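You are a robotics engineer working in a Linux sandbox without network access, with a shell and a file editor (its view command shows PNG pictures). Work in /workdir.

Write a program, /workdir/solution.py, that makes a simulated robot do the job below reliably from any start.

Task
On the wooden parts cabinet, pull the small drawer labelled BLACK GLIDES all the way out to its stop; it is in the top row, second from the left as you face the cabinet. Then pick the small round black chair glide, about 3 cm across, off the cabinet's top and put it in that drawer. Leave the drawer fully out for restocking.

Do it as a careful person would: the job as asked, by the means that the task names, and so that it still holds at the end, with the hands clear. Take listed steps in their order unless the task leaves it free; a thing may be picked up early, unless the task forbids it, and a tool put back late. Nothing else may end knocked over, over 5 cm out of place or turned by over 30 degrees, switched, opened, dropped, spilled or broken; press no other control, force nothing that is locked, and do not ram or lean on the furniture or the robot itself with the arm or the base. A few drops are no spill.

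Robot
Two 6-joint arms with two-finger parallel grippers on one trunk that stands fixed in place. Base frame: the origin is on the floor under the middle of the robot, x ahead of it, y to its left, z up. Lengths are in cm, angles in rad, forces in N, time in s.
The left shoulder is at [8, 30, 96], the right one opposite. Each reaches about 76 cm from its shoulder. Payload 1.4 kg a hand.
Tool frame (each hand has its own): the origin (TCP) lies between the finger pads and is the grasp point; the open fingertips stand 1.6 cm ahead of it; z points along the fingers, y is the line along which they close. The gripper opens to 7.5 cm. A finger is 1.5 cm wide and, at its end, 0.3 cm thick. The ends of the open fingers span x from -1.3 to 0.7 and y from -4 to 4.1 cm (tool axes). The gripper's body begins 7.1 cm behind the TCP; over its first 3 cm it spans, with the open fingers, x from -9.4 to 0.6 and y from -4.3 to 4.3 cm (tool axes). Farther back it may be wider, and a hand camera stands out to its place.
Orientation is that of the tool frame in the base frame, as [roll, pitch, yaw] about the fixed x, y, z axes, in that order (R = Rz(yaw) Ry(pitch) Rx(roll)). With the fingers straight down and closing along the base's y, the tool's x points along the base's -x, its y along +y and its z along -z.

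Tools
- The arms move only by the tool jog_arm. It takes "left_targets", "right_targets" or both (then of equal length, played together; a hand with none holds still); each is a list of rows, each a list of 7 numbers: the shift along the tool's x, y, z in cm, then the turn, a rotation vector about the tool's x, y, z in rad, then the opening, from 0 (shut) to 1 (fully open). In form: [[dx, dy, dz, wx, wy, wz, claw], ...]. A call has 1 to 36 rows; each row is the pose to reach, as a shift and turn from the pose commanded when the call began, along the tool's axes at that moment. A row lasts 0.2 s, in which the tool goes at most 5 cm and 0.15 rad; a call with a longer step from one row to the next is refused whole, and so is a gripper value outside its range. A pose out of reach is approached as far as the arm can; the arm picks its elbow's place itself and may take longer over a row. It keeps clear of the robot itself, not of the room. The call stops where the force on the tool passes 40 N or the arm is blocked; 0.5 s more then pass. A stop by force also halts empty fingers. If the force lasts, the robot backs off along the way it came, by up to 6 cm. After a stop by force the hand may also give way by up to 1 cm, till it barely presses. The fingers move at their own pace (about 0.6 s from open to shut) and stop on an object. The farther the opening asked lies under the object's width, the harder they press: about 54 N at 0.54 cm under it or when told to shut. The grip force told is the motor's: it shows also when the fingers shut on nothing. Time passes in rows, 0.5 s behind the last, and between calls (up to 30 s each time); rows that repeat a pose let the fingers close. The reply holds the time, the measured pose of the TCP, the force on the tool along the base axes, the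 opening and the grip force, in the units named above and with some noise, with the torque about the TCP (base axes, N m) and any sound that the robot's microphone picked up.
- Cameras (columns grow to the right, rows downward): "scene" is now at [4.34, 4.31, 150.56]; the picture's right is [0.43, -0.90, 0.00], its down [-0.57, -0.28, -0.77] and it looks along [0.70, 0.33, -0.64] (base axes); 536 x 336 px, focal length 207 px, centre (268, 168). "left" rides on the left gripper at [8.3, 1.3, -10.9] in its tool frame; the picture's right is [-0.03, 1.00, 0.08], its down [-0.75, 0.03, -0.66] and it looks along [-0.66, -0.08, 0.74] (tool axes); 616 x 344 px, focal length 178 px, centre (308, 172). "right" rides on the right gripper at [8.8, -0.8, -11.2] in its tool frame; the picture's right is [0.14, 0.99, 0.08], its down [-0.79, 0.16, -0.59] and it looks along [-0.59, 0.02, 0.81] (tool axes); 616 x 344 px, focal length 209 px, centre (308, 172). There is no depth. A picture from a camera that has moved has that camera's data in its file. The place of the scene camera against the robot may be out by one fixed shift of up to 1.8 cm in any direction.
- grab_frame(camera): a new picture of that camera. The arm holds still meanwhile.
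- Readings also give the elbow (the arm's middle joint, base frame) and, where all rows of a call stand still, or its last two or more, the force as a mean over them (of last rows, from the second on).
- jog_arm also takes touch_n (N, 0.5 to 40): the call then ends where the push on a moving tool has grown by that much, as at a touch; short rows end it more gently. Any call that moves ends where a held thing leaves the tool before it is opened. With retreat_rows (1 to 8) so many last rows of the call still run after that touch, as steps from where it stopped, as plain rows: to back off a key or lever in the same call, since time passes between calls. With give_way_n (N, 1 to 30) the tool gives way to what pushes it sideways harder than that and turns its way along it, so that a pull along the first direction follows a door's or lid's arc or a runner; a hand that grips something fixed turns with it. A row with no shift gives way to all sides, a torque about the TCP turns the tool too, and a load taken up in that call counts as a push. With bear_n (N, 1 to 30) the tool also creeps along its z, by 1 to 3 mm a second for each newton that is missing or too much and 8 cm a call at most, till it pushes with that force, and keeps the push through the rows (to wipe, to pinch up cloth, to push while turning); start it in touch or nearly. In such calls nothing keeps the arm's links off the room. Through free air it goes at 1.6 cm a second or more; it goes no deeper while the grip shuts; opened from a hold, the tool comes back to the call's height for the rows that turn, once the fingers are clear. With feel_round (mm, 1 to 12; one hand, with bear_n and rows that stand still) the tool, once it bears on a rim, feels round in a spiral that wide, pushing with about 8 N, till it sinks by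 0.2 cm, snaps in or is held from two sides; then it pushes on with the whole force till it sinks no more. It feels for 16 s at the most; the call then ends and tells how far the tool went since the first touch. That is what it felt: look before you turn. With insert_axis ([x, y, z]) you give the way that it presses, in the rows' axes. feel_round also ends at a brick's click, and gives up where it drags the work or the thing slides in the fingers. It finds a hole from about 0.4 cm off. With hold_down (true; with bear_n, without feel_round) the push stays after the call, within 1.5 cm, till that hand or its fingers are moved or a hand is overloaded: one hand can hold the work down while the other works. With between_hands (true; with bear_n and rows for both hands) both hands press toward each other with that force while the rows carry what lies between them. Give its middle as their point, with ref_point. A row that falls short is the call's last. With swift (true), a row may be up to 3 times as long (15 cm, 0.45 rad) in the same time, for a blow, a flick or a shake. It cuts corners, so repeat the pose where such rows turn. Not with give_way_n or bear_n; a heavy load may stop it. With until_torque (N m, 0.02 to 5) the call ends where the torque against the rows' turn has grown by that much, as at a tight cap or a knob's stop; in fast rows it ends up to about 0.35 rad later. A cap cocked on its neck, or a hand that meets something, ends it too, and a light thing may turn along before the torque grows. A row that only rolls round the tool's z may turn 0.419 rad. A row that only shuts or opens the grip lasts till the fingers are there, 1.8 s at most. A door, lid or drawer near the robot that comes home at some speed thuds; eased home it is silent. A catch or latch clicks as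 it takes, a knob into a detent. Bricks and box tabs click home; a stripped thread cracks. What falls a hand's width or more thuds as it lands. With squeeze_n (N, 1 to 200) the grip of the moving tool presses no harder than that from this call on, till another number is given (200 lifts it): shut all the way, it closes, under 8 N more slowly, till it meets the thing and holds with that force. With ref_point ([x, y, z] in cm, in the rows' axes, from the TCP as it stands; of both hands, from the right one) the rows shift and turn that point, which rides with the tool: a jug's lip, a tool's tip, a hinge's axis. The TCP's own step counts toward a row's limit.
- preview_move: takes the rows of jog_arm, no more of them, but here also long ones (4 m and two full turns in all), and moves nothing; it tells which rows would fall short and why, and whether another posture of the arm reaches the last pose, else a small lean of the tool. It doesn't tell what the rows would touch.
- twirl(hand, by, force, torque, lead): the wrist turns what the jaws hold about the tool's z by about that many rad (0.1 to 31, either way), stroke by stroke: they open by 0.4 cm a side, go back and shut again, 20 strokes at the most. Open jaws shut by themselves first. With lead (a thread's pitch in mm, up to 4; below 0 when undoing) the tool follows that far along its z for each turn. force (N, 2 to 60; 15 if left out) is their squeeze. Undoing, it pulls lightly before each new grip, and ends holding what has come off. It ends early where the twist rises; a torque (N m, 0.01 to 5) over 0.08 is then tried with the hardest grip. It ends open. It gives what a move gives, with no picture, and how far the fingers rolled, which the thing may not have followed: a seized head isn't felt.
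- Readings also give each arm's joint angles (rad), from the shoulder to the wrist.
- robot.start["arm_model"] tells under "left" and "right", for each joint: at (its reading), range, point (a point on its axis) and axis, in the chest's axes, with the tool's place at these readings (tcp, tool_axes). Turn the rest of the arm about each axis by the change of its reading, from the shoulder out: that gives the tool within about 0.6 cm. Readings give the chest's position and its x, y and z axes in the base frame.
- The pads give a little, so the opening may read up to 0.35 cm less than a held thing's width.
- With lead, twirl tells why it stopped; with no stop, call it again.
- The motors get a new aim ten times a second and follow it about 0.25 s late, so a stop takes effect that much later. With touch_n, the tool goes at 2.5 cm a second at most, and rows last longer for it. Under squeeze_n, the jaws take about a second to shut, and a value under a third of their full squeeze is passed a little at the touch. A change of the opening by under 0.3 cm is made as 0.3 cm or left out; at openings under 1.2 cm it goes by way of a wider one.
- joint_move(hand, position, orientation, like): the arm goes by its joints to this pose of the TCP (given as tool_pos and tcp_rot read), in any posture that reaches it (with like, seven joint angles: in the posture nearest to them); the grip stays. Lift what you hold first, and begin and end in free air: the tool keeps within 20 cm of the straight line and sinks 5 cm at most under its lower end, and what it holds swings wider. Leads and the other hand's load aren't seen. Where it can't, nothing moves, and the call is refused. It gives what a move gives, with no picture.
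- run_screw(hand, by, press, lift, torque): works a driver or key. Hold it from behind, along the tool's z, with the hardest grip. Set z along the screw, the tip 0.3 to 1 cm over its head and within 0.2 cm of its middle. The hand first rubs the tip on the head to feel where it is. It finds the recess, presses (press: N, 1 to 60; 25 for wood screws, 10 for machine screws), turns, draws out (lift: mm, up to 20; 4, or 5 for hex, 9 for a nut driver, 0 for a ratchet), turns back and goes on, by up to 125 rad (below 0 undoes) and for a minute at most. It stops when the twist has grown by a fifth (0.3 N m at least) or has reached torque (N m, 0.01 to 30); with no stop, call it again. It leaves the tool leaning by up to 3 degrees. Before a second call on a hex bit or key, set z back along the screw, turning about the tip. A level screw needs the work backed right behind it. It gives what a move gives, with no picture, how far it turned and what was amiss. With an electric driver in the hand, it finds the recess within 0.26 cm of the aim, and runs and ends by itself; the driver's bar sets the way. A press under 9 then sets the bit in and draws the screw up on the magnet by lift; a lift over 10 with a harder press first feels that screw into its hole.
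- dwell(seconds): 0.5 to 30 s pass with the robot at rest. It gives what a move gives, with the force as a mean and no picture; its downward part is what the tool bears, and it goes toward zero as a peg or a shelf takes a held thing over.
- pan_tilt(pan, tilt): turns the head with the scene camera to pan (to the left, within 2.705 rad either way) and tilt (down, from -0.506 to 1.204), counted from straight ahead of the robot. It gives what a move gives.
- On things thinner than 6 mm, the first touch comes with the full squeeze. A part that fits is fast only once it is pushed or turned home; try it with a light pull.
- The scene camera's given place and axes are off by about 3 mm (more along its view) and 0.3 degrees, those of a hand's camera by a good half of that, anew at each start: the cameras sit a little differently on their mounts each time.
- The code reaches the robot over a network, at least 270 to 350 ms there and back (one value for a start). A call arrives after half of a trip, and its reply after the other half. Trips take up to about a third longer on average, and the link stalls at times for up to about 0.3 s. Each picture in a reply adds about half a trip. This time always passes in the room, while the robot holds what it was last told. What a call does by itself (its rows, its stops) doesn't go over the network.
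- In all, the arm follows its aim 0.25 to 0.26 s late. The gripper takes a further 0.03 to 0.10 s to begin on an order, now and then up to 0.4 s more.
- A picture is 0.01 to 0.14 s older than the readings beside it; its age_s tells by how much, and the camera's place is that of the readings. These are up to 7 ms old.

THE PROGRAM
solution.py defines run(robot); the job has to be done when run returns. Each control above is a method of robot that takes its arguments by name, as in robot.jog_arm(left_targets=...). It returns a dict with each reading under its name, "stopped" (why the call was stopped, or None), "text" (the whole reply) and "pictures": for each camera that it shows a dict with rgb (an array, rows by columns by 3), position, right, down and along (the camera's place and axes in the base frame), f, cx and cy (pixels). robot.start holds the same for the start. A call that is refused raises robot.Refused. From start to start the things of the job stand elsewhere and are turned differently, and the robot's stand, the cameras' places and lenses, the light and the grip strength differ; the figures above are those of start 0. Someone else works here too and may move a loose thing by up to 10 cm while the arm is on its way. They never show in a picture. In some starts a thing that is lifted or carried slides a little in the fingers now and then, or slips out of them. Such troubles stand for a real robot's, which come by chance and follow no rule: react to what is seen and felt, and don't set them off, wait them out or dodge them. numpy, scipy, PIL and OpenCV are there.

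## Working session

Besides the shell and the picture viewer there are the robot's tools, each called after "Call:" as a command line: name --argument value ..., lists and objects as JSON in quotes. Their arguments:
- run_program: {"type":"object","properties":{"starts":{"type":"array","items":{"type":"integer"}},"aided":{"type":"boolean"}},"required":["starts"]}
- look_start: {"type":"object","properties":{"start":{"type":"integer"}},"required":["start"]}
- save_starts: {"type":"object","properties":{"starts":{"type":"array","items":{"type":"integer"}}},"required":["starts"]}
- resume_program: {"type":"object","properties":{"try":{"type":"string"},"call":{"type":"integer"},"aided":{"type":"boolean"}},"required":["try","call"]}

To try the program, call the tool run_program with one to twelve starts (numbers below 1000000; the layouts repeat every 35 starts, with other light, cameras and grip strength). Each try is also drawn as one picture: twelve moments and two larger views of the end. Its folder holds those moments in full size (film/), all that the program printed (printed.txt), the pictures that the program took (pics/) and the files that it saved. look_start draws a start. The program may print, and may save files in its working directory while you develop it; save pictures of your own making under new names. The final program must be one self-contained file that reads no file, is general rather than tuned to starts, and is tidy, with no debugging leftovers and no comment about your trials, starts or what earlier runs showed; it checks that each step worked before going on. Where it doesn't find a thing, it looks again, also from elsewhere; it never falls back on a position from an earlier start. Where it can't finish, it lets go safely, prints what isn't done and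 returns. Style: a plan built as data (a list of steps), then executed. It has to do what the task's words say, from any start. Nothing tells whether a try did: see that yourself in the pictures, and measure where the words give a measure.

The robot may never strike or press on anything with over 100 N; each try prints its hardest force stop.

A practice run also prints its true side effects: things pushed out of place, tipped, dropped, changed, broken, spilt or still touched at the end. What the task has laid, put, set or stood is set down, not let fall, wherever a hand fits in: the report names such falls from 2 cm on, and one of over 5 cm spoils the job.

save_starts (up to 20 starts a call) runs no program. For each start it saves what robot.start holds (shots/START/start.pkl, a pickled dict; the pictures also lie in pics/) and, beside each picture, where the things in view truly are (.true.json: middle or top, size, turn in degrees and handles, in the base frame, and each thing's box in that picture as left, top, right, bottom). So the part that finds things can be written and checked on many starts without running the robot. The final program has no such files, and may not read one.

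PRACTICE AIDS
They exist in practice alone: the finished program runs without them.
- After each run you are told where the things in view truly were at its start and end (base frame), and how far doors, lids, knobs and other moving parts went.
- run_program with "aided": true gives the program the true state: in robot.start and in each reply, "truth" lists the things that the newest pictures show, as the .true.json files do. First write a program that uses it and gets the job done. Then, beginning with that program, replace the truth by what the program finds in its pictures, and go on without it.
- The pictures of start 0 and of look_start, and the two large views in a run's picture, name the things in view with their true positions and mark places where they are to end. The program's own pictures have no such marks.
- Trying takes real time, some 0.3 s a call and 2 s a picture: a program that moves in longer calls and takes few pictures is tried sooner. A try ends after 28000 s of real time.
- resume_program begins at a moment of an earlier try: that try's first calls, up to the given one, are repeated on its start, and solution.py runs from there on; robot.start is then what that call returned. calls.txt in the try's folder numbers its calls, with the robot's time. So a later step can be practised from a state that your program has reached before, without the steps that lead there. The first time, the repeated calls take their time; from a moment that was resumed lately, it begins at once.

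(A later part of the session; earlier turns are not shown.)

```bash
cd /workdir/dev; cat p3_room.py p7_choose.py; cat mk.sh dbg.py ed.py
```

```text
# ---------------------------------------------------------------- the cabinet's model
# Cabinet frame: x to the right as one faces it, y into it, z up. The origin lies on
# the top, over the knob of the wanted drawer when that is shut.

TOP_X, TOP_Y, TOP_Z = (-24.0, 66.0), (-3.15, 26.85), (-2.35, 0.0)
BODY_X, BODY_Y, HEIGHT = (-22.8, 64.8), (2.8, 26.85), 95.3
PITCH = np.array([14.0, 0.0, -8.5])
DRAWERS = [(column, row) for row in range(6) for column in range(-1, 5)]
WANTED = DRAWERS.index((0, 0))
FRONT_X, FRONT_Y, FRONT_Z = (-6.75, 6.75), (2.0, 2.8), (-10.6, -3.1)
LABEL_X, LABEL_Z = (-5.52, 5.52), (-6.72, -4.86)
INNER_X, FLOOR_Z, RIM_Z = (-6.15, 6.15), -10.07, -3.5
KNOB = np.array([0.0, 0.0, -8.27])
KNOB_BOX = (-1.1, 1.1), (-0.7, 0.9), (-1.1, 1.1)
TRAVEL, AJAR = 16.4, 3.3
WALL_Y = 28.0
LEEWAY = 0.6
BATTERY_FOOT, BATTERY_BODY, BATTERY_HEIGHT, HANDLE_INSET = np.array([9.8, 6.4]), 8.2, 10.1, 1.6
GLIDE_RADIUS, GLIDE_HEIGHT = 1.36, 1.6
WOOD, PAPER, OTHER = range(3)


class Boxes:
    """A set of boxes, to cast rays at and to keep clear of."""

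    def __init__(self):
        self.poses, self.halves, self.stuff, self.drawer, self.outlined = [], [], [], [], []

    def add(self, xs, ys, zs, frame=np.eye(4), stuff=WOOD, drawer=-1, outlined=False):
        span = np.array([xs, ys, zs], float)
        self.poses.append(frame @ shift(span.mean(1)))
        self.halves.append(np.abs(span[:, 1] - span[:, 0]) / 2)
        self.stuff.append(stuff)
        self.drawer.append(drawer)
        self.outlined.append(outlined)
        return self

    def distance(self, points):
        """Signed distance of points from the nearest box."""
        flat = points.reshape(-1, 3).T.astype(np.float32)
        nearest = np.full(flat.shape[1], np.inf, np.float32)
        for T, half in zip(np.float32(self.poses), np.float32(self.halves)):
            d = np.abs(T[:3, :3].T @ (flat - T[:3, 3:])) - half[:, None]
            nearest = np.minimum(nearest, np.sqrt((np.maximum(d, 0) ** 2).sum(0)) + np.minimum(d.max(0), 0))
        return nearest.reshape(points.shape[:-1])

    def cast(self, origin, rays):
        """For each ray: how far it goes, what it meets, and a number for the face that it meets."""
        depth, stuff, face = np.full(len(rays), np.inf), np.full(len(rays), OTHER), np.full(len(rays), -1)
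        for k, (T, half) in enumerate(zip(self.poses, self.halves)):
            start, d = np.atleast_2d(origin - T[:3, 3]) @ T[:3, :3], T[:3, :3].T @ rays.T + 1e-12
            a, b = (-half - start).T / d, (half - start).T / d
            entries = np.minimum(a, b)
            enter = entries.max(0)
            hit = (enter <= np.maximum(a, b).min(0)) & (enter > 0) & (enter < depth)
            depth[hit], stuff[hit], face[hit] = enter[hit], self.stuff[k], 3 * k + entries[:, hit].argmax(0)
        return depth, stuff, face

    def in_sight(self, origin, points):
        """Whether no box stands between the origin and each point."""
        origins, rays = np.broadcast_arrays(origin, points - origin)
        return self.cast(origins.reshape(-1, 3), rays.reshape(-1, 3))[0].reshape(rays.shape[:-1]) > 0.98

    def edges(self, spacing=0.4):
        """Points on the edges of the outlined boxes, their directions, edge numbers and drawers."""
        parts = []
        for k in np.flatnonzero(self.outlined):
            T, half = self.poses[k], self.halves[k]
            for axis in np.flatnonzero(half > 0.5):
                along = np.eye(3)[axis]
                n = int(2 * half[axis] / spacing) + 1
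                steps = np.outer(np.linspace(0.4 - half[axis], half[axis] - 0.4, n), along)
                for corner in np.unique(CORNERS * half * (1 - along), axis=0):
                    parts.append((apply(T, corner + steps), np.tile(T[:3, axis], (n, 1)),
                                  np.full(n, len(parts)), np.full(n, self.drawer[k])))
        return [np.concatenate(column) for column in zip(*parts)]


CORNERS = np.array(grid([-1, 1], [-1, 1], [-1, 1])).T


class Clutter:
    """Where on the top batteries may stand: a map that pictures whittle down."""

    CELL, CORNER = 0.25, np.array([TOP_X[0], TOP_Y[0]]) - 10

    def __init__(self):
        x, y = np.meshgrid(np.arange(self.CORNER[0], TOP_X[1] + 10, self.CELL),
                           np.arange(self.CORNER[1], TOP_Y[1] + 10, self.CELL))
        self.cells = np.stack([x, y, 0 * x], -1)
        self.keep((x > TOP_X[0]) & (x < TOP_X[1]) & (y > TOP_Y[0] - 2) & (y < TOP_Y[1]))

    def keep(self, taken):
        self.taken = taken
        outside, inside = (cv2.distanceTransform(np.uint8(m), cv2.DIST_L2, 5) for m in (~taken, taken))
        self.apart = self.CELL * (outside - inside)

    def carve(self, view, eye, solid):
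        """Frees the cells over which the picture shows something else than a battery."""
        pixels = view.project(eye, self.cells[self.taken][:, None] + np.outer(np.linspace(0.4, BATTERY_BODY, 5), Z))
        row, column, shown = view.index(pixels)
        taken = self.taken.copy()
        taken[self.taken] = ~(shown & ~solid[row, column]).any(1)
        self.keep(ndimage.binary_opening(ndimage.binary_fill_holes(taken), iterations=2))

    def batteries(self, near):
        """The frames of the batteries that stand out singly, x along their length, the nearest first."""
        frames = []
        for outline in cv2.findContours(np.uint8(self.taken), cv2.RETR_EXTERNAL, cv2.CHAIN_APPROX_SIMPLE)[0]:
            middle, sides, angle = cv2.minAreaRect(np.float32(self.CORNER + self.CELL * outline))
            if np.abs(sorted(sides, reverse=True) - BATTERY_FOOT).max() < 2:
                frames.append(pose(turn(Z, np.radians(angle + 90 * (sides[1] > sides[0]))), (*middle, 0)))
        return sorted(frames, key=lambda frame: np.linalg.norm(frame[:3, 3] - near))

    def marked(self, battery, taken):
        """A copy of the map with a battery put on it or taken off."""
        under = (np.abs(apply(inv(battery), self.cells))[..., :2] < BATTERY_FOOT / 2 + 1.3).all(-1)
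        other = copy.copy(self)
        other.keep(np.where(under, taken, self.taken))
        return other

    def distance(self, points):
        on_map = np.clip(points[..., :2], self.CORNER, self.cells[-1, -1, :2])
        aside = sample(self.apart, (on_map - self.CORNER) / self.CELL) + np.abs(points[..., :2] - on_map).max(-1)

        def from_prism(aside, height):
            over = np.maximum(points[..., 2] - height, -points[..., 2])
            return np.hypot(np.maximum(aside, 0), np.maximum(over, 0)) + np.minimum(np.maximum(aside, over), 0)

        return np.minimum(from_prism(aside, BATTERY_BODY), from_prism(aside + HANDLE_INSET, BATTERY_HEIGHT))

    def gap(self, eyes, places):
        """By how much the lines of sight to glides at these places pass the batteries."""
        return self.distance(np.linspace(eyes[..., :3, 3], places + GLIDE_HEIGHT / 2 * Z, 32)).min(0)


class Cabinet:
    """What is known of the cabinet: its frame in the base frame, how far its drawers are out, what stands on it."""

    def __init__(self, frame):
        self.frame = frame
        self.out = np.zeros(len(DRAWERS))
        self.seen = np.zeros(len(DRAWERS), bool)
        self.clutter = Clutter()

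    def drawer_frame(self, k):
        column, row = DRAWERS[k]
        return shift(PITCH * [column, 0, row] - self.out[k] * Y)

    def looks(self):
        """The boxes that a camera sees."""
        boxes = Boxes().add(TOP_X, TOP_Y, TOP_Z, outlined=True)
        boxes.add(BODY_X, BODY_Y, (-HEIGHT, TOP_Z[0]), outlined=True)
        for k in range(len(DRAWERS)):
            frame = self.drawer_frame(k)
            boxes.add(LABEL_X, (FRONT_Y[0] - 0.01,) * 2, LABEL_Z, frame, PAPER, k, True)
            boxes.add(*KNOB_BOX, frame @ shift(KNOB))
            if k == WANTED:
                add_tray(boxes, self.out[k])
            else:
                boxes.add(FRONT_X, (FRONT_Y[0], 20), FRONT_Z, frame)
        return boxes

    def solids(self, out):
        """The boxes to keep clear of, with the wanted drawer that far out.

        The faces that things lie on are lowered a little, since the fingertips go down to them.
        """
        boxes = Boxes().add(TOP_X, TOP_Y, (TOP_Z[0], -LEEWAY)).add(BODY_X, BODY_Y, (-HEIGHT, TOP_Z[0]))
        add_tray(boxes, out, FLOOR_Z - LEEWAY)
        for k, (column, row) in enumerate(DRAWERS):
            if k != WANTED and abs(column) <= 1 and row <= 1:
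                frame = shift(PITCH * [column, 0, row] - (self.out[k] if self.seen[k] else AJAR) * Y)
                boxes.add(FRONT_X, (FRONT_Y[0], 20), FRONT_Z, frame).add(*KNOB_BOX, frame @ shift(KNOB))
        knobs = (KNOB_BOX[1][0] - AJAR, BODY_Y[1])
        boxes.add(BODY_X, knobs, (-HEIGHT, FRONT_Z[1] + 2 * PITCH[2]))
        boxes.add((2 * PITCH[0] + FRONT_X[0], BODY_X[1]), knobs, (-HEIGHT, FRONT_Z[1]))
        boxes.add((-300, 300), (WALL_Y, WALL_Y + 60), (-HEIGHT, 150))
        boxes.add((-40, TOP_X[0] - 3), (TOP_Y[1], WALL_Y + 5), (-HEIGHT, 150))
        boxes.add((5, 90), (WALL_Y - 5, WALL_Y + 5), (20, 150))
        for part in TRUNK:
            boxes.add(*part, inv(self.frame))
        return boxes


def add_tray(boxes, out, floor=FLOOR_Z):
    """The wanted drawer, as a front, a floor and two sides."""
    frame, length = shift(-out * Y), (FRONT_Y[1], FRONT_Y[1] + 20)
    boxes.add(FRONT_X, FRONT_Y, FRONT_Z, frame, drawer=WANTED, outlined=out > 8)
    boxes.add(INNER_X, length, (floor - 0.4, floor), frame)
    for side in (-1, 1):
        boxes.add(side * (INNER_X[1] + np.array([0, 0.4])), length, (FLOOR_Z - 0.4, RIM_Z), frame, outlined=out > 8)


# ---------------------------------------------------------------- choosing poses

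FACING = np.array([-Z, -X, Y]).T
DOWN = np.diag([-1.0, 1.0, -1.0])
KNOB_OPENING, GLIDE_OPENING = 4.0, 4.6
LEAST_EASE, FAIR_EASE = 0.25, 0.45
ALL_ROUND = (-3.5, 3.5)
OVER_GLIDE, OVER_DRAWER = 6.0, 12.0
PULL_LEAD = 4.0  # how far the soft arm's aim runs ahead of a drawer that it pulls

Choice = namedtuple("Choice", "arm pose ease merit")


def worth(ease):
    return np.log(np.maximum(ease, LEAST_EASE)) + np.minimum(ease / LEAST_EASE - 1, 0)


def search(arm, rate, ranges, count, rounds=6):
    """The best choice over ranges of numbers, for which rate gives poses, ease and cost."""
    low, high = np.array(ranges, float).T
    tries = RNG.uniform(low, high, (count, len(low)))
    for width in np.geomspace(0.12, 0.012, rounds):
        poses, ease, cost = rate(*tries.T)
        best = np.argsort(cost - worth(ease))[:180 // rounds]
        varied = tries[RNG.choice(best, 2400 // rounds)]
        varied += RNG.normal(size=varied.shape) * (RNG.random(varied.shape) < 3.5 / len(low)) * (high - low) * width
        tries = np.vstack([tries[best], np.clip(varied, low, high)])
    return Choice(arm, poses[best[0]], ease[best[0]], (worth(ease) - cost)[best[0]])


def best_of(choices, failure):
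    """The best of the choices that can be carried out; an arm that is at work already is preferred."""
    choices = [choice for choice in choices if choice.ease > LEAST_EASE]
    if not choices:
        raise Failed(failure)
    return max(choices, key=lambda choice: choice.merit - 0.35 * choice.arm.folded)


def easiest(choices):
    return max(choices, key=lambda choice: choice.ease)


def least_ease(arm, tests, opening):
    """The least ease of each candidate over pairs of poses and room. Hopeless ones are dropped early."""
    ease = np.full(len(tests[0][0]), np.inf)
    for poses, room in tests:
        alive = ease > -0.5
        ease[alive] = np.minimum(ease[alive], arm.ease(poses[alive], opening, room))
    return ease


def viewpoint(arm, patch, span, distance, earlier=()):
    """A pose from which the hand's camera shows a patch, given by its frame, and what earlier eyes missed of it."""
    room, clutter, screens = arm.room(), arm.job.cabinet.clutter, Boxes().add(TOP_X, TOP_Y, TOP_Z)
    add_tray(screens, arm.job.cabinet.out[WANTED])
    x, y = grid(np.linspace(-span[0], span[0], 8), np.linspace(-span[1], span[1], 8))
    targets = apply(patch, np.c_[x, y, 0 * x])
    missed = clutter.distance(targets + Z) > GLIDE_RADIUS
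    for eye in earlier:
        missed &= (clutter.gap(eye, targets) < GLIDE_RADIUS) | ~arm.lens.index(arm.lens.project(eye, targets))[2]

    def rate(around, slant, roll, far, nod):
        aimed = patch @ pose(turn(Z, around) @ turn(Y, slant) @ turn(Z, roll - around) @ DOWN)
        eyes = aimed @ pose(turn(X, -nod), -distance * far[:, None] * Z)
        poses = eyes @ inv(arm.model.camera)
        ease = arm.ease(poses, FULL_OPEN, lambda points: room(points) - 2.5)
        shown, able = arm.lens.index(arm.lens.project(eyes, targets))[2], ease > 0
        shown[able] &= screens.in_sight(eyes[able, None, :3, 3], targets)
        cost = 3 * (1 - shown.mean(1)) + 0.7 * slant ** 2 + (far - 1) ** 2
        cost += 0.1 * np.abs(arm.posture(poses) - arm.joints).max(1)
        gained = shown[able][:, missed] & (clutter.gap(eyes[able, None], targets[missed]) > GLIDE_RADIUS)
        cost[able] -= 2 * gained.sum(1) / (missed.sum() + 1)
        for eye in earlier:
            cost += 1.5 * np.exp(-(np.linalg.norm(eyes[:, :3, 3] - eye[:3, 3], axis=1) / (0.45 * distance)) ** 2)
        return poses, np.minimum(ease, 1), cost

    return search(arm, rate, [ALL_ROUND, (0, 1.0), ALL_ROUND, (0.75, 1.3), (-0.1, 0.5)], 2500)


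def knob_grip(arm, out, goal):
    """A grip on the knob, as if the drawer were shut, that serves to pull it from out to goal."""
    rooms = {y: arm.room(y) for y in (out, goal)}

    def rate(roll, pitch, lean, inset):
        R = turn(Y, roll) @ FACING @ turn(Y, pitch) @ turn(X, lean)
        grips = pose(R, KNOB) @ shift(np.outer(inset, X) - 0.7 * Z)
        tests = [(shift(-y * Y) @ grips @ shift(-back * Z), rooms[y])
                 for y, back in ((out, 0), (goal, 0), (goal, 3), (out, 4.5))]
        tests.append((shift(-(goal + PULL_LEAD) * Y) @ grips, rooms[goal]))
        return grips, least_ease(arm, tests, KNOB_OPENING), pitch ** 2 + 3 * lean ** 2 + 3 * (inset - 0.45) ** 2

    return search(arm, rate, [ALL_ROUND, (-1.3, 1.3), (-0.35, 0.35), (0.2, 0.75)], 8000)


def from_above(heading, tilt, lean, places):
    """Poses that have the pads on the axis of a lying glide, and the fingertips just over its foot."""
    R = turn(Z, heading) @ DOWN @ turn(X, lean) @ turn(Y, -tilt)
    tips = np.array([[x, y, 1.6] for x in (-1.1, 0.7) for y in (-2.0, 2.0)])
    lift = 0.25 - 0.7 * np.abs(lean) - (R @ tips.T)[:, 2].min(1)
    return pose(R, places - (R @ PAD) * [1, 1, 0] + lift[:, None] * Z)


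def backed(grips, distance):
    """Poses drawn back from a grip on the glide, between straight up and along the fingers."""
    return shift(distance * unit(Z - grips[..., :3, 2])) @ grips


def standoff(arm, grips):
    """Poses drawn back from a grip on the glide, so far that the camera looks over the top's edge."""
    eye_height = (grips @ arm.model.camera)[..., 2, 3:]
    return backed(grips, np.maximum(OVER_GLIDE, 1.3 * (3 - eye_height)))


def raised(holds, height):
    """Poses over a hold in the drawer, a little farther from the top's edge."""
    return shift(height * (Z - 0.1 * Y)) @ holds


def blindness(arm, poses, glide):
    """How much batteries hide the glide from the hand's camera on its way to these poses."""
    eyes = np.array([standoff(arm, poses), poses]) @ arm.model.camera
    return np.clip(GLIDE_RADIUS - arm.job.cabinet.clutter.gap(eyes, glide), 0, 2).mean(0)


def glide_grip(arm, glide):
    """A grip on the glide where it lies."""
    room = arm.room()

    def rate(heading, tilt, lean):
        grips = from_above(heading, tilt, lean, glide)
        tests = [(poses, room) for poses in (grips, backed(grips, 3), standoff(arm, grips))]
        cost = 0.7 * (tilt - 0.5) ** 2 + 7 * lean ** 2 + blindness(arm, grips, glide)
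        return grips, least_ease(arm, tests, GLIDE_OPENING), cost

    return search(arm, rate, [ALL_ROUND, (-0.4, 1.5), (-0.25, 0.25)], 6000)


def glide_slide(arm, glide):
    """Poses of the shut fingertips on the glide, where it lies and where it is easier to grip, and that grip."""
    room, top = arm.room(), Boxes().add(TOP_X, TOP_Y, (-99, 99))

    def rate(heading, slant, roll, bearing, length, grip_heading, grip_tilt):
        R, way = turn(Z, heading) @ DOWN @ turn(Y, -slant) @ turn(Z, roll), turn(Z, bearing)[:, :, 0]
        tip = [-0.2, 0, 1.6] - np.outer(np.clip(4 * R[:, 2, 0], -0.8, 0.8), X)
        start = pose(R, glide - 0.5 * way + GLIDE_HEIGHT * Z) @ shift(-tip)
        track = np.linspace(0.25, 1, 4)[:, None, None] * way * length[:, None]
        end, grips = shift(track[-1]) @ start, from_above(grip_heading, grip_tilt, 0, glide + track[-1])
        passed = start, standoff(arm, start), end, shift(track[1]) @ start, standoff(arm, end)
        free = np.minimum(arm.job.cabinet.clutter.distance(glide + track + Z), -top.distance(glide + track) - 1.5)
        ease = np.min([free.min(0) - GLIDE_RADIUS,
                       least_ease(arm, [(poses, lambda points: room(points) - 0.9) for poses in passed], 0),
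                       least_ease(arm, [(grips, room), (standoff(arm, grips), room)], GLIDE_OPENING)], 0)
        cost = 0.02 * length + 0.2 * slant ** 2 + blindness(arm, start, glide)
        return np.stack([start, end, grips], 1), ease, cost

    ranges = [ALL_ROUND, (0, 1.3), ALL_ROUND, ALL_ROUND, (2, 9), ALL_ROUND, (0, 1.3)]
    return search(arm, rate, ranges, 20000, 12)


def drawer_hold(arm, grip):
    """A pose that sets the glide, taken with that grip, on the drawer's floor."""
    front, room = FRONT_Y[1] - arm.job.cabinet.out[WANTED], arm.room()

    def rate(heading, tilt, lean, x, y):
        holds = from_above(heading, tilt, lean, np.c_[x, front + y, 0 * x + FLOOR_Z])
        tests = [(raised(holds, up), lambda points: room(points) + 0.3) for up in (0, 3, 7, OVER_DRAWER)]
        tipped = np.linalg.norm(holds[:, 2, :3] - grip[2, :3], axis=1)
        turned = np.abs(arm.posture(holds) - arm.posture(grip)).max(1)
        cost = 0.8 * tipped ** 2 + 0.04 * turned ** 2 + 0.01 * (x ** 2 + (y - 6) ** 2)
        return holds, least_ease(arm, tests, 3.6), cost

    return search(arm, rate, [ALL_ROUND, (0, 0.9), (-0.25, 0.25), (-3.5, 3.5), (3, 8)], 6000)


def transfer(arm, glide):
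    """A grip on the glide, rated together with the hold that sets it into the drawer, which may be tight."""
    grip = glide_grip(arm, glide)
    hold = drawer_hold(arm, grip.pose)
    return Choice(arm, grip.pose, grip.ease if hold.ease > LEAST_EASE else -1, grip.merit + hold.merit)


def carrying_way(arm, start, end):
    """Poses from start to end that keep the glide low, and over the top or the drawer."""
    room, ends = arm.room(), arm.posture(np.array([start, end]))
    below = Boxes().add(TOP_X, TOP_Y, (-99, 99)).add(INNER_X, (FRONT_Y[1] - TRAVEL, 9), (-99, 99))

    def corner(near, x, y, z, share, tilt):
        R = arm.pose_at(ends[0] + np.outer(share, ends[1] - ends[0]))[:, :3, :3]
        return pose(R @ turn(Y, -tilt), near[:3, 3] + np.c_[x, y, z])

    def rate(*numbers):
        corners = np.stack(np.broadcast_arrays(start, corner(start, *numbers[:5]), corner(end, *numbers[5:]), end), 1)
        poses = np.concatenate([blend(corners[:, k], corners[:, k + 1], 7) for k in range(3)], 1)
        ease = arm.ease(poses, 3.0, room)
        risk = np.clip(1 + below.distance(poses[..., :3, 3]) / 1.5, 0, 1) + 0.04 * poses[..., 2, 3] + 0.1
        risk += 2 * np.maximum(1 - arm.ease(poses, 3.0, lambda points: room(points) - 1.5), 0) ** 2
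        lengths = np.repeat(apart(corners[:, 1:], corners[:, :-1]) / 7, 7, 1)
        return corners, np.minimum(ease.min(1), 1), 0.04 * (risk * lengths).sum(1)

    return search(arm, rate, [(-10, 10), (-10, 10), (-1, 16), (0, 1), (-0.4, 0.4)] * 2, 400, 24)


def places_aside(battery, others, glide):
    """Frames that a battery can be drawn to in a straight line, the nearest first."""
    top = Boxes().add(TOP_X, TOP_Y, (-99, 99))
    body = Boxes().add(*np.outer(BATTERY_FOOT / 2, [-1, 1]), (0, BATTERY_HEIGHT))
    foot = np.array(grid(*np.outer(BATTERY_FOOT / 2, np.linspace(-1, 1, 5)), [1])).T
    length, bearing = grid([7, 10, 14], np.arange(12) * np.pi / 6)
    ways = turn(Z, bearing)[:, :, 0] * length[:, None]
    goals = shift(ways) @ battery
    free = top.distance(apply(goals, foot)).max(1) <= max(top.distance(apply(battery, foot)).max(), -1.5)
    for share in np.linspace(0.125, 1, 8):
        passing = shift(share * ways) @ battery
        free &= others.distance(apply(passing, foot)).min(1) > 1.2 * share
        free &= body.distance(apply(inv(passing), glide)) > (GLIDE_RADIUS + 1.5) * np.sqrt(share)
    return goals[free]


def battery_move(arm, battery, goal):
    """A grip on a battery's handle, where it stands and at the goal."""
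    room = arm.room()

    def rate(flip, tilt, lean):
        heading = yaw_of(battery) + np.pi * (flip > 0)
        start = from_above(heading, tilt, lean, apply(battery, (BATTERY_BODY + 0.1) * Z))
        end = goal @ inv(battery) @ start
        tests = [(backed(poses, back), room) for back in (0, OVER_GLIDE) for poses in (start, end)]
        return np.stack([start, end], 1), least_ease(arm, tests, GLIDE_OPENING), tilt ** 2 + 20 * lean ** 2

    return search(arm, rate, [(-1, 1), (-0.3, 1.2), (-0.1, 0.1)], 1500)


#!/bin/sh
cd /workdir/dev; cat p[1-9]_*.py dbg.py > ../solution.py; python3 -m py_compile ../solution.py && echo built


import pickle as _pk, traceback as _tb, time as _tm
_C={}; _L=[]; _T=[]; _J=[]
def _say(*a): _T.append(f"{_J[0].readings['t'] if _J else 0:6.1f} "+' '.join(str(np.round(x,2).tolist()) if isinstance(x,(np.ndarray,float)) else str(x) for x in a))
_call=Job.call
def _c(self,control,**k):
    _J[:]=[self]
    for a in self.arms: _C.setdefault(a.side,a.reading)
    r=_call(self,control,**k)
    if control=='jog_arm':
        h='left' if 'left_targets' in k else 'right'; a=self.arms[h=='right']; x=[l for l in r['text'].split('\n') if 'reach' in l or 'sound' in l.lower() or 'heard' in l]
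        _C[h]=_C[h]@twist(np.array(k[h+'_targets'][-1][:6])); F=self.cabinet.frame[:3,:3]; _M.append((h,_C[h],a.reading,a.joints,a.width,r['stopped'],a.read('contact_force'),a.read('wrist_torque')))
        _say('  jog',h[0],len(k[h+'_targets']),'T' if 'touch_n' in k else '',a.pose[:3,3],'lag',((a.reading-_C[h])[:3,3]@F).round(1),'F',(a.read('contact_force')@self.cabinet.frame[:3,:3]).round(),'w',a.width,(r['stopped'] or '')[:90],*x)
    return r
Job.call=_c
_fc=fit_cabinet
def fit_cabinet(v,g):
    r=_fc(v,g); _say('scene',float(r[0])); return r
_af=Arm.fit; _gl=Arm.glance; _Q=[]
def _f(self,view,*a):
    r=_af(self,view,*a); _Q.append(r); _V[0]=view; return r
Arm.fit=_f
def _g(a,gauge=False):
    _Q.clear(); j=a.job; c=j.cabinet; T0=a.pose; x0,P0,o0=a.error,a.scatter,c.out.copy(); r=_gl(a,gauge); T=a.pose; b=max(_Q,key=lambda f:f[0])
    _say('LOOK',len(_L),a.side[0],'q',*[float(f[0]) for f in _Q],'d',T[:3,3]-T0[:3,3],np.degrees(rotvec(T@inv(T0))).round(1),'dq',np.degrees(a.error[9:12]).round(1),'out',float(c.out[WANTED]))
    p=dict(j.readings['pictures'][a.side]); p['rgb']=np.array(p['rgb'])
    _L.append(dict(pic=p,hidden=np.packbits(_V[0].hidden),eye0=a.eye(x0),eye=a.eye(b[1]),q=b[0],out0=o0,out=b[3].out.copy(),side=a.side,joints=a.joints,width=a.width,camera=a.model.camera,frame=c.frame,prior=(x0,P0),gauge=gauge,taken=np.packbits(c.clutter.taken),t=j.readings['t']))
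    return r
Arm.glance=_g
_sg=search_glide; _V=[None]
def search_glide(view,eye,*a):
    g=_sg(view,eye,*a)
    if view is not _V[0]:
        j=_J[0]; p=dict(j.readings['pictures'][_L[-1]['side']]); p['rgb']=np.array(p['rgb']); _L.append(dict(_L[-1],pic=p,hidden=np.packbits(view.hidden),eye=eye,eye0=eye,q=0,glides=[]))
    _say('GLIDE',len(_L)-1,g[1],float(g[0])); _L[-1].setdefault('glides',[]).append((a[:3],g[1])); return g
_bo=best_of
def best_of(ch,f):
    _say('CHOOSE',f[-22:],[(c.arm.side[0],round(float(c.ease),2),round(float(c.merit),2)) for c in ch]); c=_bo(ch,f)
    T=c.pose[0] if isinstance(c.pose,tuple) else c.pose
    _T[-1]+=f' -> {c.arm.side[0]} '+(str(T[:,:3,3].round().tolist()) if T.ndim==3 else f'{T[:3,3].round(1).tolist()} z{T[:3,2].round(2).tolist()} y{T[:3,1].round(2).tolist()}')
    return c
_S=[]; _M=[]
def _state(j):
    c=j.cabinet
    return c and dict(readings={k:v for k,v in j.readings.items() if k!='pictures'},frame=c.frame,out=c.out.copy(),seen=c.seen.copy(),taken=c.clutter.taken,arms=[(a.error,a.scatter,a.seen_at,a.aim,a.opening) for a in j.arms],glide=j.glide,grip=j.taken_at,hold=j.hold,goal=_G[-1:])
_G=[]; _tr=Arm.travel
def _t(self,goal): _G.append((self.side,goal)); return _tr(self,goal)
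Arm.travel=_t
def _wrap(n,f):
    def g(j):
        _say('==',n,f.__name__)
        try: return f(j)
        except Failed as e:
            _say('FAILED',len(_S),e); _S.append(_state(j)); raise
    return f and g
PLAN[:]=[s._replace(do=_wrap(s.name,s.do),check=_wrap('check',s.check)) for s in PLAN]
_run=run
def run(robot):
    try: _run(robot)
    except Exception: _say(_tb.format_exc()); raise
    finally:
        open('log.txt','w').write('\n'.join(_T).replace(', ',',').replace('.0,',',').replace('.0]',']')+'\n'); _pk.dump(({k:v for k,v in robot.start.items() if k!='pictures'},_L),open('log.pkl','wb')); _pk.dump((dict(robot.start),_S,_M),open('state.pkl','wb'))
def sub(f,a,b):
    f='/workdir/dev/'+f; s=open(f).read(); assert s.count(a)==1,(f,a,s.count(a)); open(f,'w').write(s.replace(a,b))
def cut(f,a,b,new):
    f='/workdir/dev/'+f; s=open(f).read(); i=s.index(a); j=s.index(b,i) if b else len(s); open(f,'w').write(s[:i]+new+s[j:])
```

```bash
cd /workdir/dev; cat p6_robot.py p5_path.py
```

```text
# ---------------------------------------------------------------- moving

FOLDED = np.array([0.0, -0.85, 2.1, 1.35, np.pi / 2, 0.0])
GUARD_N = 22
MOST_DOUBT = 3.2
# The likely size of an arm's errors, and of their change over a long move: the cabinet's
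# frame (shift and turn), the six joints, and the camera's mount (shift and turn).
ERRORS = np.repeat([1.0, 0.007, 0.007, 0.04, 0.17, 0.003], 3)
DRIFT = np.repeat([0.05, 0.001, 0.003, 0.003, 0.02, 0.001], 3)


def apart(a, b):
    """How far poses lie apart, a radian counting as 15 cm."""
    cosine = ((a[..., :3, :3] * b[..., :3, :3]).sum((-1, -2)) - 1) / 2
    return np.linalg.norm(a[..., :3, 3] - b[..., :3, 3], axis=-1) + 15 * np.arccos(np.clip(cosine, -1, 1))


def blend(a, b, n):
    """n poses on the straight way from a to b, without a."""
    share, spin = np.arange(1, n + 1)[:, None] / n, rotvec(b @ inv(a))[..., None, :]
    R = Rotation.from_rotvec((share * spin).reshape(-1, 3)).as_matrix().reshape(a.shape[:-2] + (n, 3, 3))
    return pose(R @ a[..., None, :3, :3], a[..., None, :3, 3] + share * (b - a)[..., None, :3, 3])


def between(a, b, step):
    return blend(a, b, int(apart(a, b) / step) + 1)


class Arm:
    """One arm. Poses are those of the true tool in the cabinet frame, unless they are called readings.

    The readings are out by centimetres and degrees. A Kalman filter learns the errors from the hand's camera.
    """

    def __init__(self, job, side):
        self.job, self.side = job, side
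        start = job.readings
        chest = pose(np.array(start["chest axes"]).T, start["chest position"])
        camera = inv(self.reading) @ camera_pose(start["pictures"][side])
        self.model = ArmModel(start["arm_model"][side], chest, camera)
        self.lens = View(start["pictures"][side], self.parts(side))
        self.aim, self.opening = self.reading, self.width
        self.error, self.scatter, self.seen_at = 0 * ERRORS, np.diag(ERRORS ** 2), None

    def read(self, name):
        return np.array(self.job.readings[f"{self.side}_{name}"], float)

    @property
    def reading(self):
        return pose(Rotation.from_euler("xyz", self.read("tcp_rot")).as_matrix(), self.read("tool_pos"))

    @property
    def joints(self):
        return self.model.inverse(self.reading)

    @property
    def width(self):
        return float(self.read("width"))

    @property
    def folded(self):
        return np.abs(self.joints - FOLDED).max() < 0.15

    @property
    def pose(self):
        return self.pose_at(self.joints)

    def base(self, error):
        """The robot's base frame in the cabinet frame."""
        return twist(error[..., :6]) @ inv(self.job.cabinet.frame)

    def pose_at(self, q):
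        return self.base(self.error) @ self.model.forward(q + self.error[6:12])

    def eye(self, error):
        tool = self.base(error) @ self.model.forward(self.joints + error[..., 6:12])
        return tool @ self.model.camera @ twist(error[..., 12:])

    def posture(self, poses):
        """What the joints read at these poses."""
        return self.model.inverse(inv(self.base(self.error)) @ poses) - self.error[6:12]

    def reading_for(self, poses):
        return self.model.forward(self.posture(poses))

    def doubt(self, T):
        """How far the hand may be from where it is thought to be, at this pose."""
        return MOST_DOUBT if self.seen_at is None else min(MOST_DOUBT, 0.4 + 0.06 * apart(T, self.seen_at))

    def parts(self, camera):
        """The spheres of this arm that may hide the room from a camera."""
        if camera == self.side:
            return [np.c_[apply(self.reading, part[:, :3]), part[:, 3] + 0.45]
                    for part in self.model.hand_parts(self.width)[:4]]
        places, radii = self.model.spheres(self.joints, self.width)
        return list(np.c_[places, radii + 1.5][:, None])

    def picture(self):
        """A view of the hand's camera, and the camera's pose."""
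        return self.job.view(self.side), self.eye(self.error)

    def glance(self, gauge=False):
        """Takes a picture and learns from it where the hand truly is. Gives view and eye, or None.

        With gauge, it also measures anew how far the wanted drawer is out.
        """
        view, cabinet = self.job.view(self.side), self.job.cabinet
        cabinet.seen[WANTED] &= not gauge
        drift, fits = DRIFT ** 2 * min(1, self.doubt(self.pose) / 2), []
        for distrust, handicap in ((0, 0), (0.4, 0.1), (1, 0.2)):
            if all(fit[0] < 0.98 - handicap for fit in fits):
                fits.append(self.fit(view, self.scatter + np.diag(drift + (distrust * ERRORS) ** 2), handicap))
        quality, error, scatter, seen = max(fits, key=lambda fit: fit[0])
        if quality < 0.45:
            return None
        if cabinet.seen[WANTED] or not seen.seen[WANTED]:
            seen.out[WANTED] = cabinet.out[WANTED]
        cabinet.out, cabinet.seen = seen.out, seen.seen
        self.error, self.scatter = error, scatter
        self.seen_at = self.pose
        return view, self.eye(error)

    def fit(self, view, scatter, handicap):
        """What a picture makes of the errors: its quality, the errors, their scatter, and the cabinet as it shows it."""
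        causes, cabinet = np.linalg.cholesky(scatter).T, copy.deepcopy(self.job.cabinet)
        effects = inv(self.eye(self.error)) @ self.eye(self.error + causes)
        causes = np.linalg.qr(np.c_[effects[:, :3, 3], rotvec(effects)])[0].T @ causes
        widths = (10, 7, 5, 3, 2, 2) if np.linalg.norm(rotvec(effects)) > 0.03 else (4, 3, 2, 2)
        fit = fit_eye(view, lambda offsets: self.eye(self.error + offsets @ causes), cabinet, widths, 1.5)
        scatter = scatter + causes.T @ (fit.scatter - np.eye(6)) @ causes
        return fit.quality - handicap, self.error + fit.offsets @ causes, scatter, cabinet

    def look(self, gauge=False):
        """Like glance, but it fails unless this picture, or one from close by, tells where the hand is."""
        sight = self.glance(gauge) or self.glance(gauge)
        if sight is None and self.doubt(self.pose) > 0.8:
            raise Failed(f"the {self.side} camera doesn't show the cabinet where it should be")
        return sight or self.picture()

    def room(self, out=None, others_folded=True):
        """A function that tells how far points are from all that this arm must not touch.

        Given how far the wanted drawer is out, it leaves that drawer's knob free to be gripped.
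        """
        cabinet = self.job.cabinet
        boxes = cabinet.solids(cabinet.out[WANTED] if out is None else out)
        if out is None:
            boxes.add(*KNOB_BOX, cabinet.drawer_frame(WANTED) @ shift(KNOB))
        for other in self.job.arms:
            if other is not self:
                places, radii = other.model.spheres(FOLDED if others_folded else other.joints, other.width)
                span = np.c_[(places - radii[:, None]).min(0), (places + radii[:, None]).max(0)]
                boxes.add(*span, inv(cabinet.frame))
        return lambda points: np.minimum(boxes.distance(points), cabinet.clutter.distance(points))

    def spheres(self, q, opening):
        """The spheres of hand and arm in the cabinet frame, at these readings of the joints."""
        places, radii = self.model.spheres(q + self.error[6:12], opening)
        return apply(self.base(self.error), places), radii

    def ease(self, poses, opening, room):
        """How well the arm can take these poses: 1 or more with room to spare, below 0 not at all."""
        q = self.posture(poses)
        spare = np.minimum(q - self.model.low, self.model.high - q).min(-1)
        able = spare > 0
        ease = np.where(able, np.minimum(spare / 0.25, 1.5), spare - 2)
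        if able.any():
            places, radii = self.spheres(q[able], opening)
            wanted = LEEWAY + 0.07 * np.minimum(np.linalg.norm(places - poses[able][:, None, :3, 3], axis=-1), 25)
            free = ((room(places) - radii) / wanted).min(-1)
            ease[able] = np.min([ease[able], free, self.model.slack(q[able]) / (1.5 * SLACK)], 0)
        return ease

    def follow(self, readings, pressing=False, **options):
        """Plays poses, given as readings. Tells whether they were played to the end.

        The rows count from the motors' aim, which is not told: it is kept track of, and drawn toward the readings.
        """
        for first in range(0, len(readings), 36):
            part = readings[first:first + 36]
            change = inv(self.aim) @ part
            rows = np.c_[change[:, :3, 3], rotvec(change), np.full(len(part), min(self.opening / FULL_OPEN, 1))]
            reply = self.job.call("jog_arm", **{f"{self.side}_targets": rows.tolist()}, **options)
            cut_short = reply["stopped"] or "out of reach" in reply["text"]
            self.aim = part[-1] if pressing else blend(part[-1], self.reading, 5)[0]
            if cut_short or not pressing and apart(self.aim, self.reading) > 1.6:
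                self.aim = self.reading
            if cut_short:
                return False
        return True

    def move(self, target, step=1.5, **options):
        return self.follow(between(self.aim, self.reading_for(target), step), **options)

    def creep(self, target, **options):
        """Moves slowly, and stops at a touch."""
        return self.move(target, 0.5, touch_n=GUARD_N, **options)

    def push(self, way, step):
        """Moves the aim on, whether or not the hand has followed it so far."""
        goal = shift(self.job.cabinet.frame[:3, :3] @ way) @ self.aim
        return self.follow(between(self.aim, goal, step), pressing=True)

    def relax(self):
        """Takes most of the strain off a hand that holds something fixed or heavy."""
        self.follow(blend(self.aim, self.reading, 3)[:2], pressing=True)

    def miss(self, target):
        return np.linalg.norm(self.pose[:3, 3] - target[:3, 3])

    def expect(self, target, within):
        if self.miss(target) > within:
            raise Failed(f"the {self.side} hand was held up {self.miss(target):.1f} cm from its aim")

    def approach(self, target):
        if not self.creep(target):
            self.creep(target)
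        self.expect(target, 2.0)

    def arrive(self, target, within=0.6):
        """Creeps to a pose. The soft joints overshoot up and down, so the last bit is made in parts."""
        if self.miss(target) > 1.2:
            self.approach(shift(unit((self.pose - target)[:3, 3])) @ target)
        for _ in range(7):
            if self.miss(target) < 0.35 * within or np.linalg.norm((self.aim - self.reading)[:3, 3]) > 1.6:
                break
            self.push((target - self.pose)[:3, 3] * [1, 1, 0.55], 0.4)
        self.expect(target, within)

    def settle(self, place):
        """Lowers the hand until it rests on something, which should be about at the height of that pose."""
        stalls = 0
        for _ in range(14):
            before = self.pose[2, 3]
            played = self.push(-0.5 * Z, 0.3)
            height = self.pose[2, 3] - place[2, 3]
            stalls = stalls + 1 if before - self.pose[2, 3] < 0.25 else 0
            if stalls >= (2 if height < 0.2 else 3) and height < 1.5:
                return
            if height < -2 or stalls > 3 or not played:
                break
        self.creep(shift(4 * Z) @ place)
        raise Failed(f"the {self.side} hand doesn't come to rest where it should")

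    def grip(self, opening):
        self.opening = opening
        self.follow(np.array([self.aim] * 3), pressing=True)

    def walk(self, poses):
        """Follows closely spaced poses, the slower the nearer things are, and looks where a gap gets narrow."""
        places, radii = self.spheres(self.posture(poses), self.width)
        gaps = (self.room(others_folded=False)(places) - radii).min(1)

        def play(part):
            readings = self.reading_for(poses[part])
            done = self.follow(np.concatenate([between(self.aim, readings[0], 1.5), readings[1:]]))
            if not done or self.miss(poses[part[-1]]) > 3:
                raise Failed(f"the {self.side} arm was stopped on its way")

        part = [0]
        for k in range(1, len(poses)):
            narrowing = gaps[k] < min(gaps[part[-1]] - 0.05, gaps[part].max() - 0.5)
            look = narrowing and self.doubt(poses[k]) > max(gaps[k], 1.0)
            if look or k == len(poses) - 1 or apart(poses[part[-1]], poses[k + 1]) > np.clip(gaps[k], 1.0, 2.2):
                part.append(k)
            if look:
                play(part)
                self.glance()
                part = [k]
        play(part)

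    def travel(self, goal):
        """Goes to a pose through free air."""
        room = self.room(others_folded=False)
        for margin in (4.0, 2.5, 1.2):
            path = find_path(self, room, self.joints, self.posture(goal), margin)
            if path:
                q = np.vstack([joint_line(a, b, 0.004) for a, b in zip(path, path[1:])])
                return self.walk(self.pose_at(q))
        raise Failed(f"there is no free way for the {self.side} arm")

    def fold(self):
        if not self.folded:
            self.travel(self.pose_at(FOLDED))

    def reach(self, goal, opening):
        """Goes to a pose while the other arm is folded away."""
        for other in self.job.arms:
            if other is not self:
                other.fold()
        if opening < self.width - 0.3:
            self.grip(opening)
        self.travel(goal)
        if opening > self.width + 0.3:
            self.grip(opening)


# ---------------------------------------------------------------- paths

LEVERS = np.array([45, 45, 35, 22, 22, 12])
SLACK = 2.0


def joint_line(a, b, step=0.04):
    return np.linspace(a, b, int(np.abs(b - a).max() / step) + 2)


def way_out(arm, distance, start, margin):
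    """Small steps of the joints that lead out of a narrow place."""
    steps = np.array(grid(*np.outer(0.7 / LEVERS, [0, -1, 1]))).T
    path = [start]
    for _ in range(20):
        q = np.clip(path[-1] + steps, np.minimum(start, arm.model.low + 0.1), np.maximum(start, arm.model.high - 0.1))
        places, radii = arm.spheres(q, arm.width)
        lack = np.linalg.norm(np.maximum(margin + radii - distance(places), 0), 8, axis=1)
        lack += 2 * np.maximum(SLACK - arm.model.slack(q), 0)
        best = np.argmin(lack + 0.1 * np.linalg.norm(places - places[0], axis=-1).max(1))
        if best == 0:
            break
        path.append(q[best])
    return path


def find_path(arm, distance, start, goal, margin):
    """Joint angles that lead from start to goal in free air, or None."""
    ends, model, opening = np.array([start, goal]), arm.model, arm.width
    end_places, radii = arm.spheres(ends, opening)
    end_gaps, end_slacks = distance(end_places) - radii, model.slack(ends)

    def advance(a, b):
        """The farthest point that a straight way from a toward b gets to; it stops well short of an obstacle."""
        line = joint_line(a, b)
        places, _ = arm.spheres(line, opening)
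        away = np.linalg.norm(places[:, None] - end_places, axis=-1)
        needed = np.minimum(margin, (end_gaps - 0.15 + 0.15 * away).min(1))
        clear = (distance(places) - radii >= needed).all(1)
        clear &= model.slack(line) >= np.minimum(SLACK, (end_slacks - 0.15 + 0.15 * away.max(2)).min(1))
        return b if clear.all() else line[int(0.7 * clear.argmin())]

    def free(a, b):
        return advance(a, b) is b

    def shorten(path):
        for _ in range(2):
            points = np.vstack([np.linspace(a, b, 5)[:-1] for a, b in zip(path, path[1:])] + [path[-1]])
            path, i = [points[0]], 0
            while i < len(points) - 1:
                i = next((j for j in range(len(points) - 1, i + 1, -1) if free(points[i], points[j])), i + 1)
                path.append(points[i])
            path.reverse()
        return path

    if free(start, goal):
        return [start, goal]
    low = np.maximum(model.low + 0.12, ends.min(0) - 0.8)
    high = np.minimum(model.high - 0.12, ends.max(0) + 0.8)
    trees = [[way[:k + 1] for k in range(len(way))] for way in (way_out(arm, distance, q, margin) for q in ends)]

    def grow(tree, toward, limit):
        branch = min(tree, key=lambda branch: np.abs(branch[-1] - toward) @ LEVERS)
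        share = limit / max(np.abs(toward - branch[-1]).max(), limit)
        tip = advance(branch[-1], toward if share == 1 else branch[-1] + share * (toward - branch[-1]))
        if tip is not toward and np.array_equal(tip, branch[-1]):
            return None
        tree.append(branch + [tip])
        return tree[-1]

    for k in range(1500):
        mine = grow(trees[k % 2], RNG.uniform(low, high), 0.6)
        other = mine and grow(trees[1 - k % 2], mine[-1], 10)
        if other and other[-1] is mine[-1]:
            path = mine + other[-2::-1]
            return shorten(path[::-1] if k % 2 else path)
    return None
```

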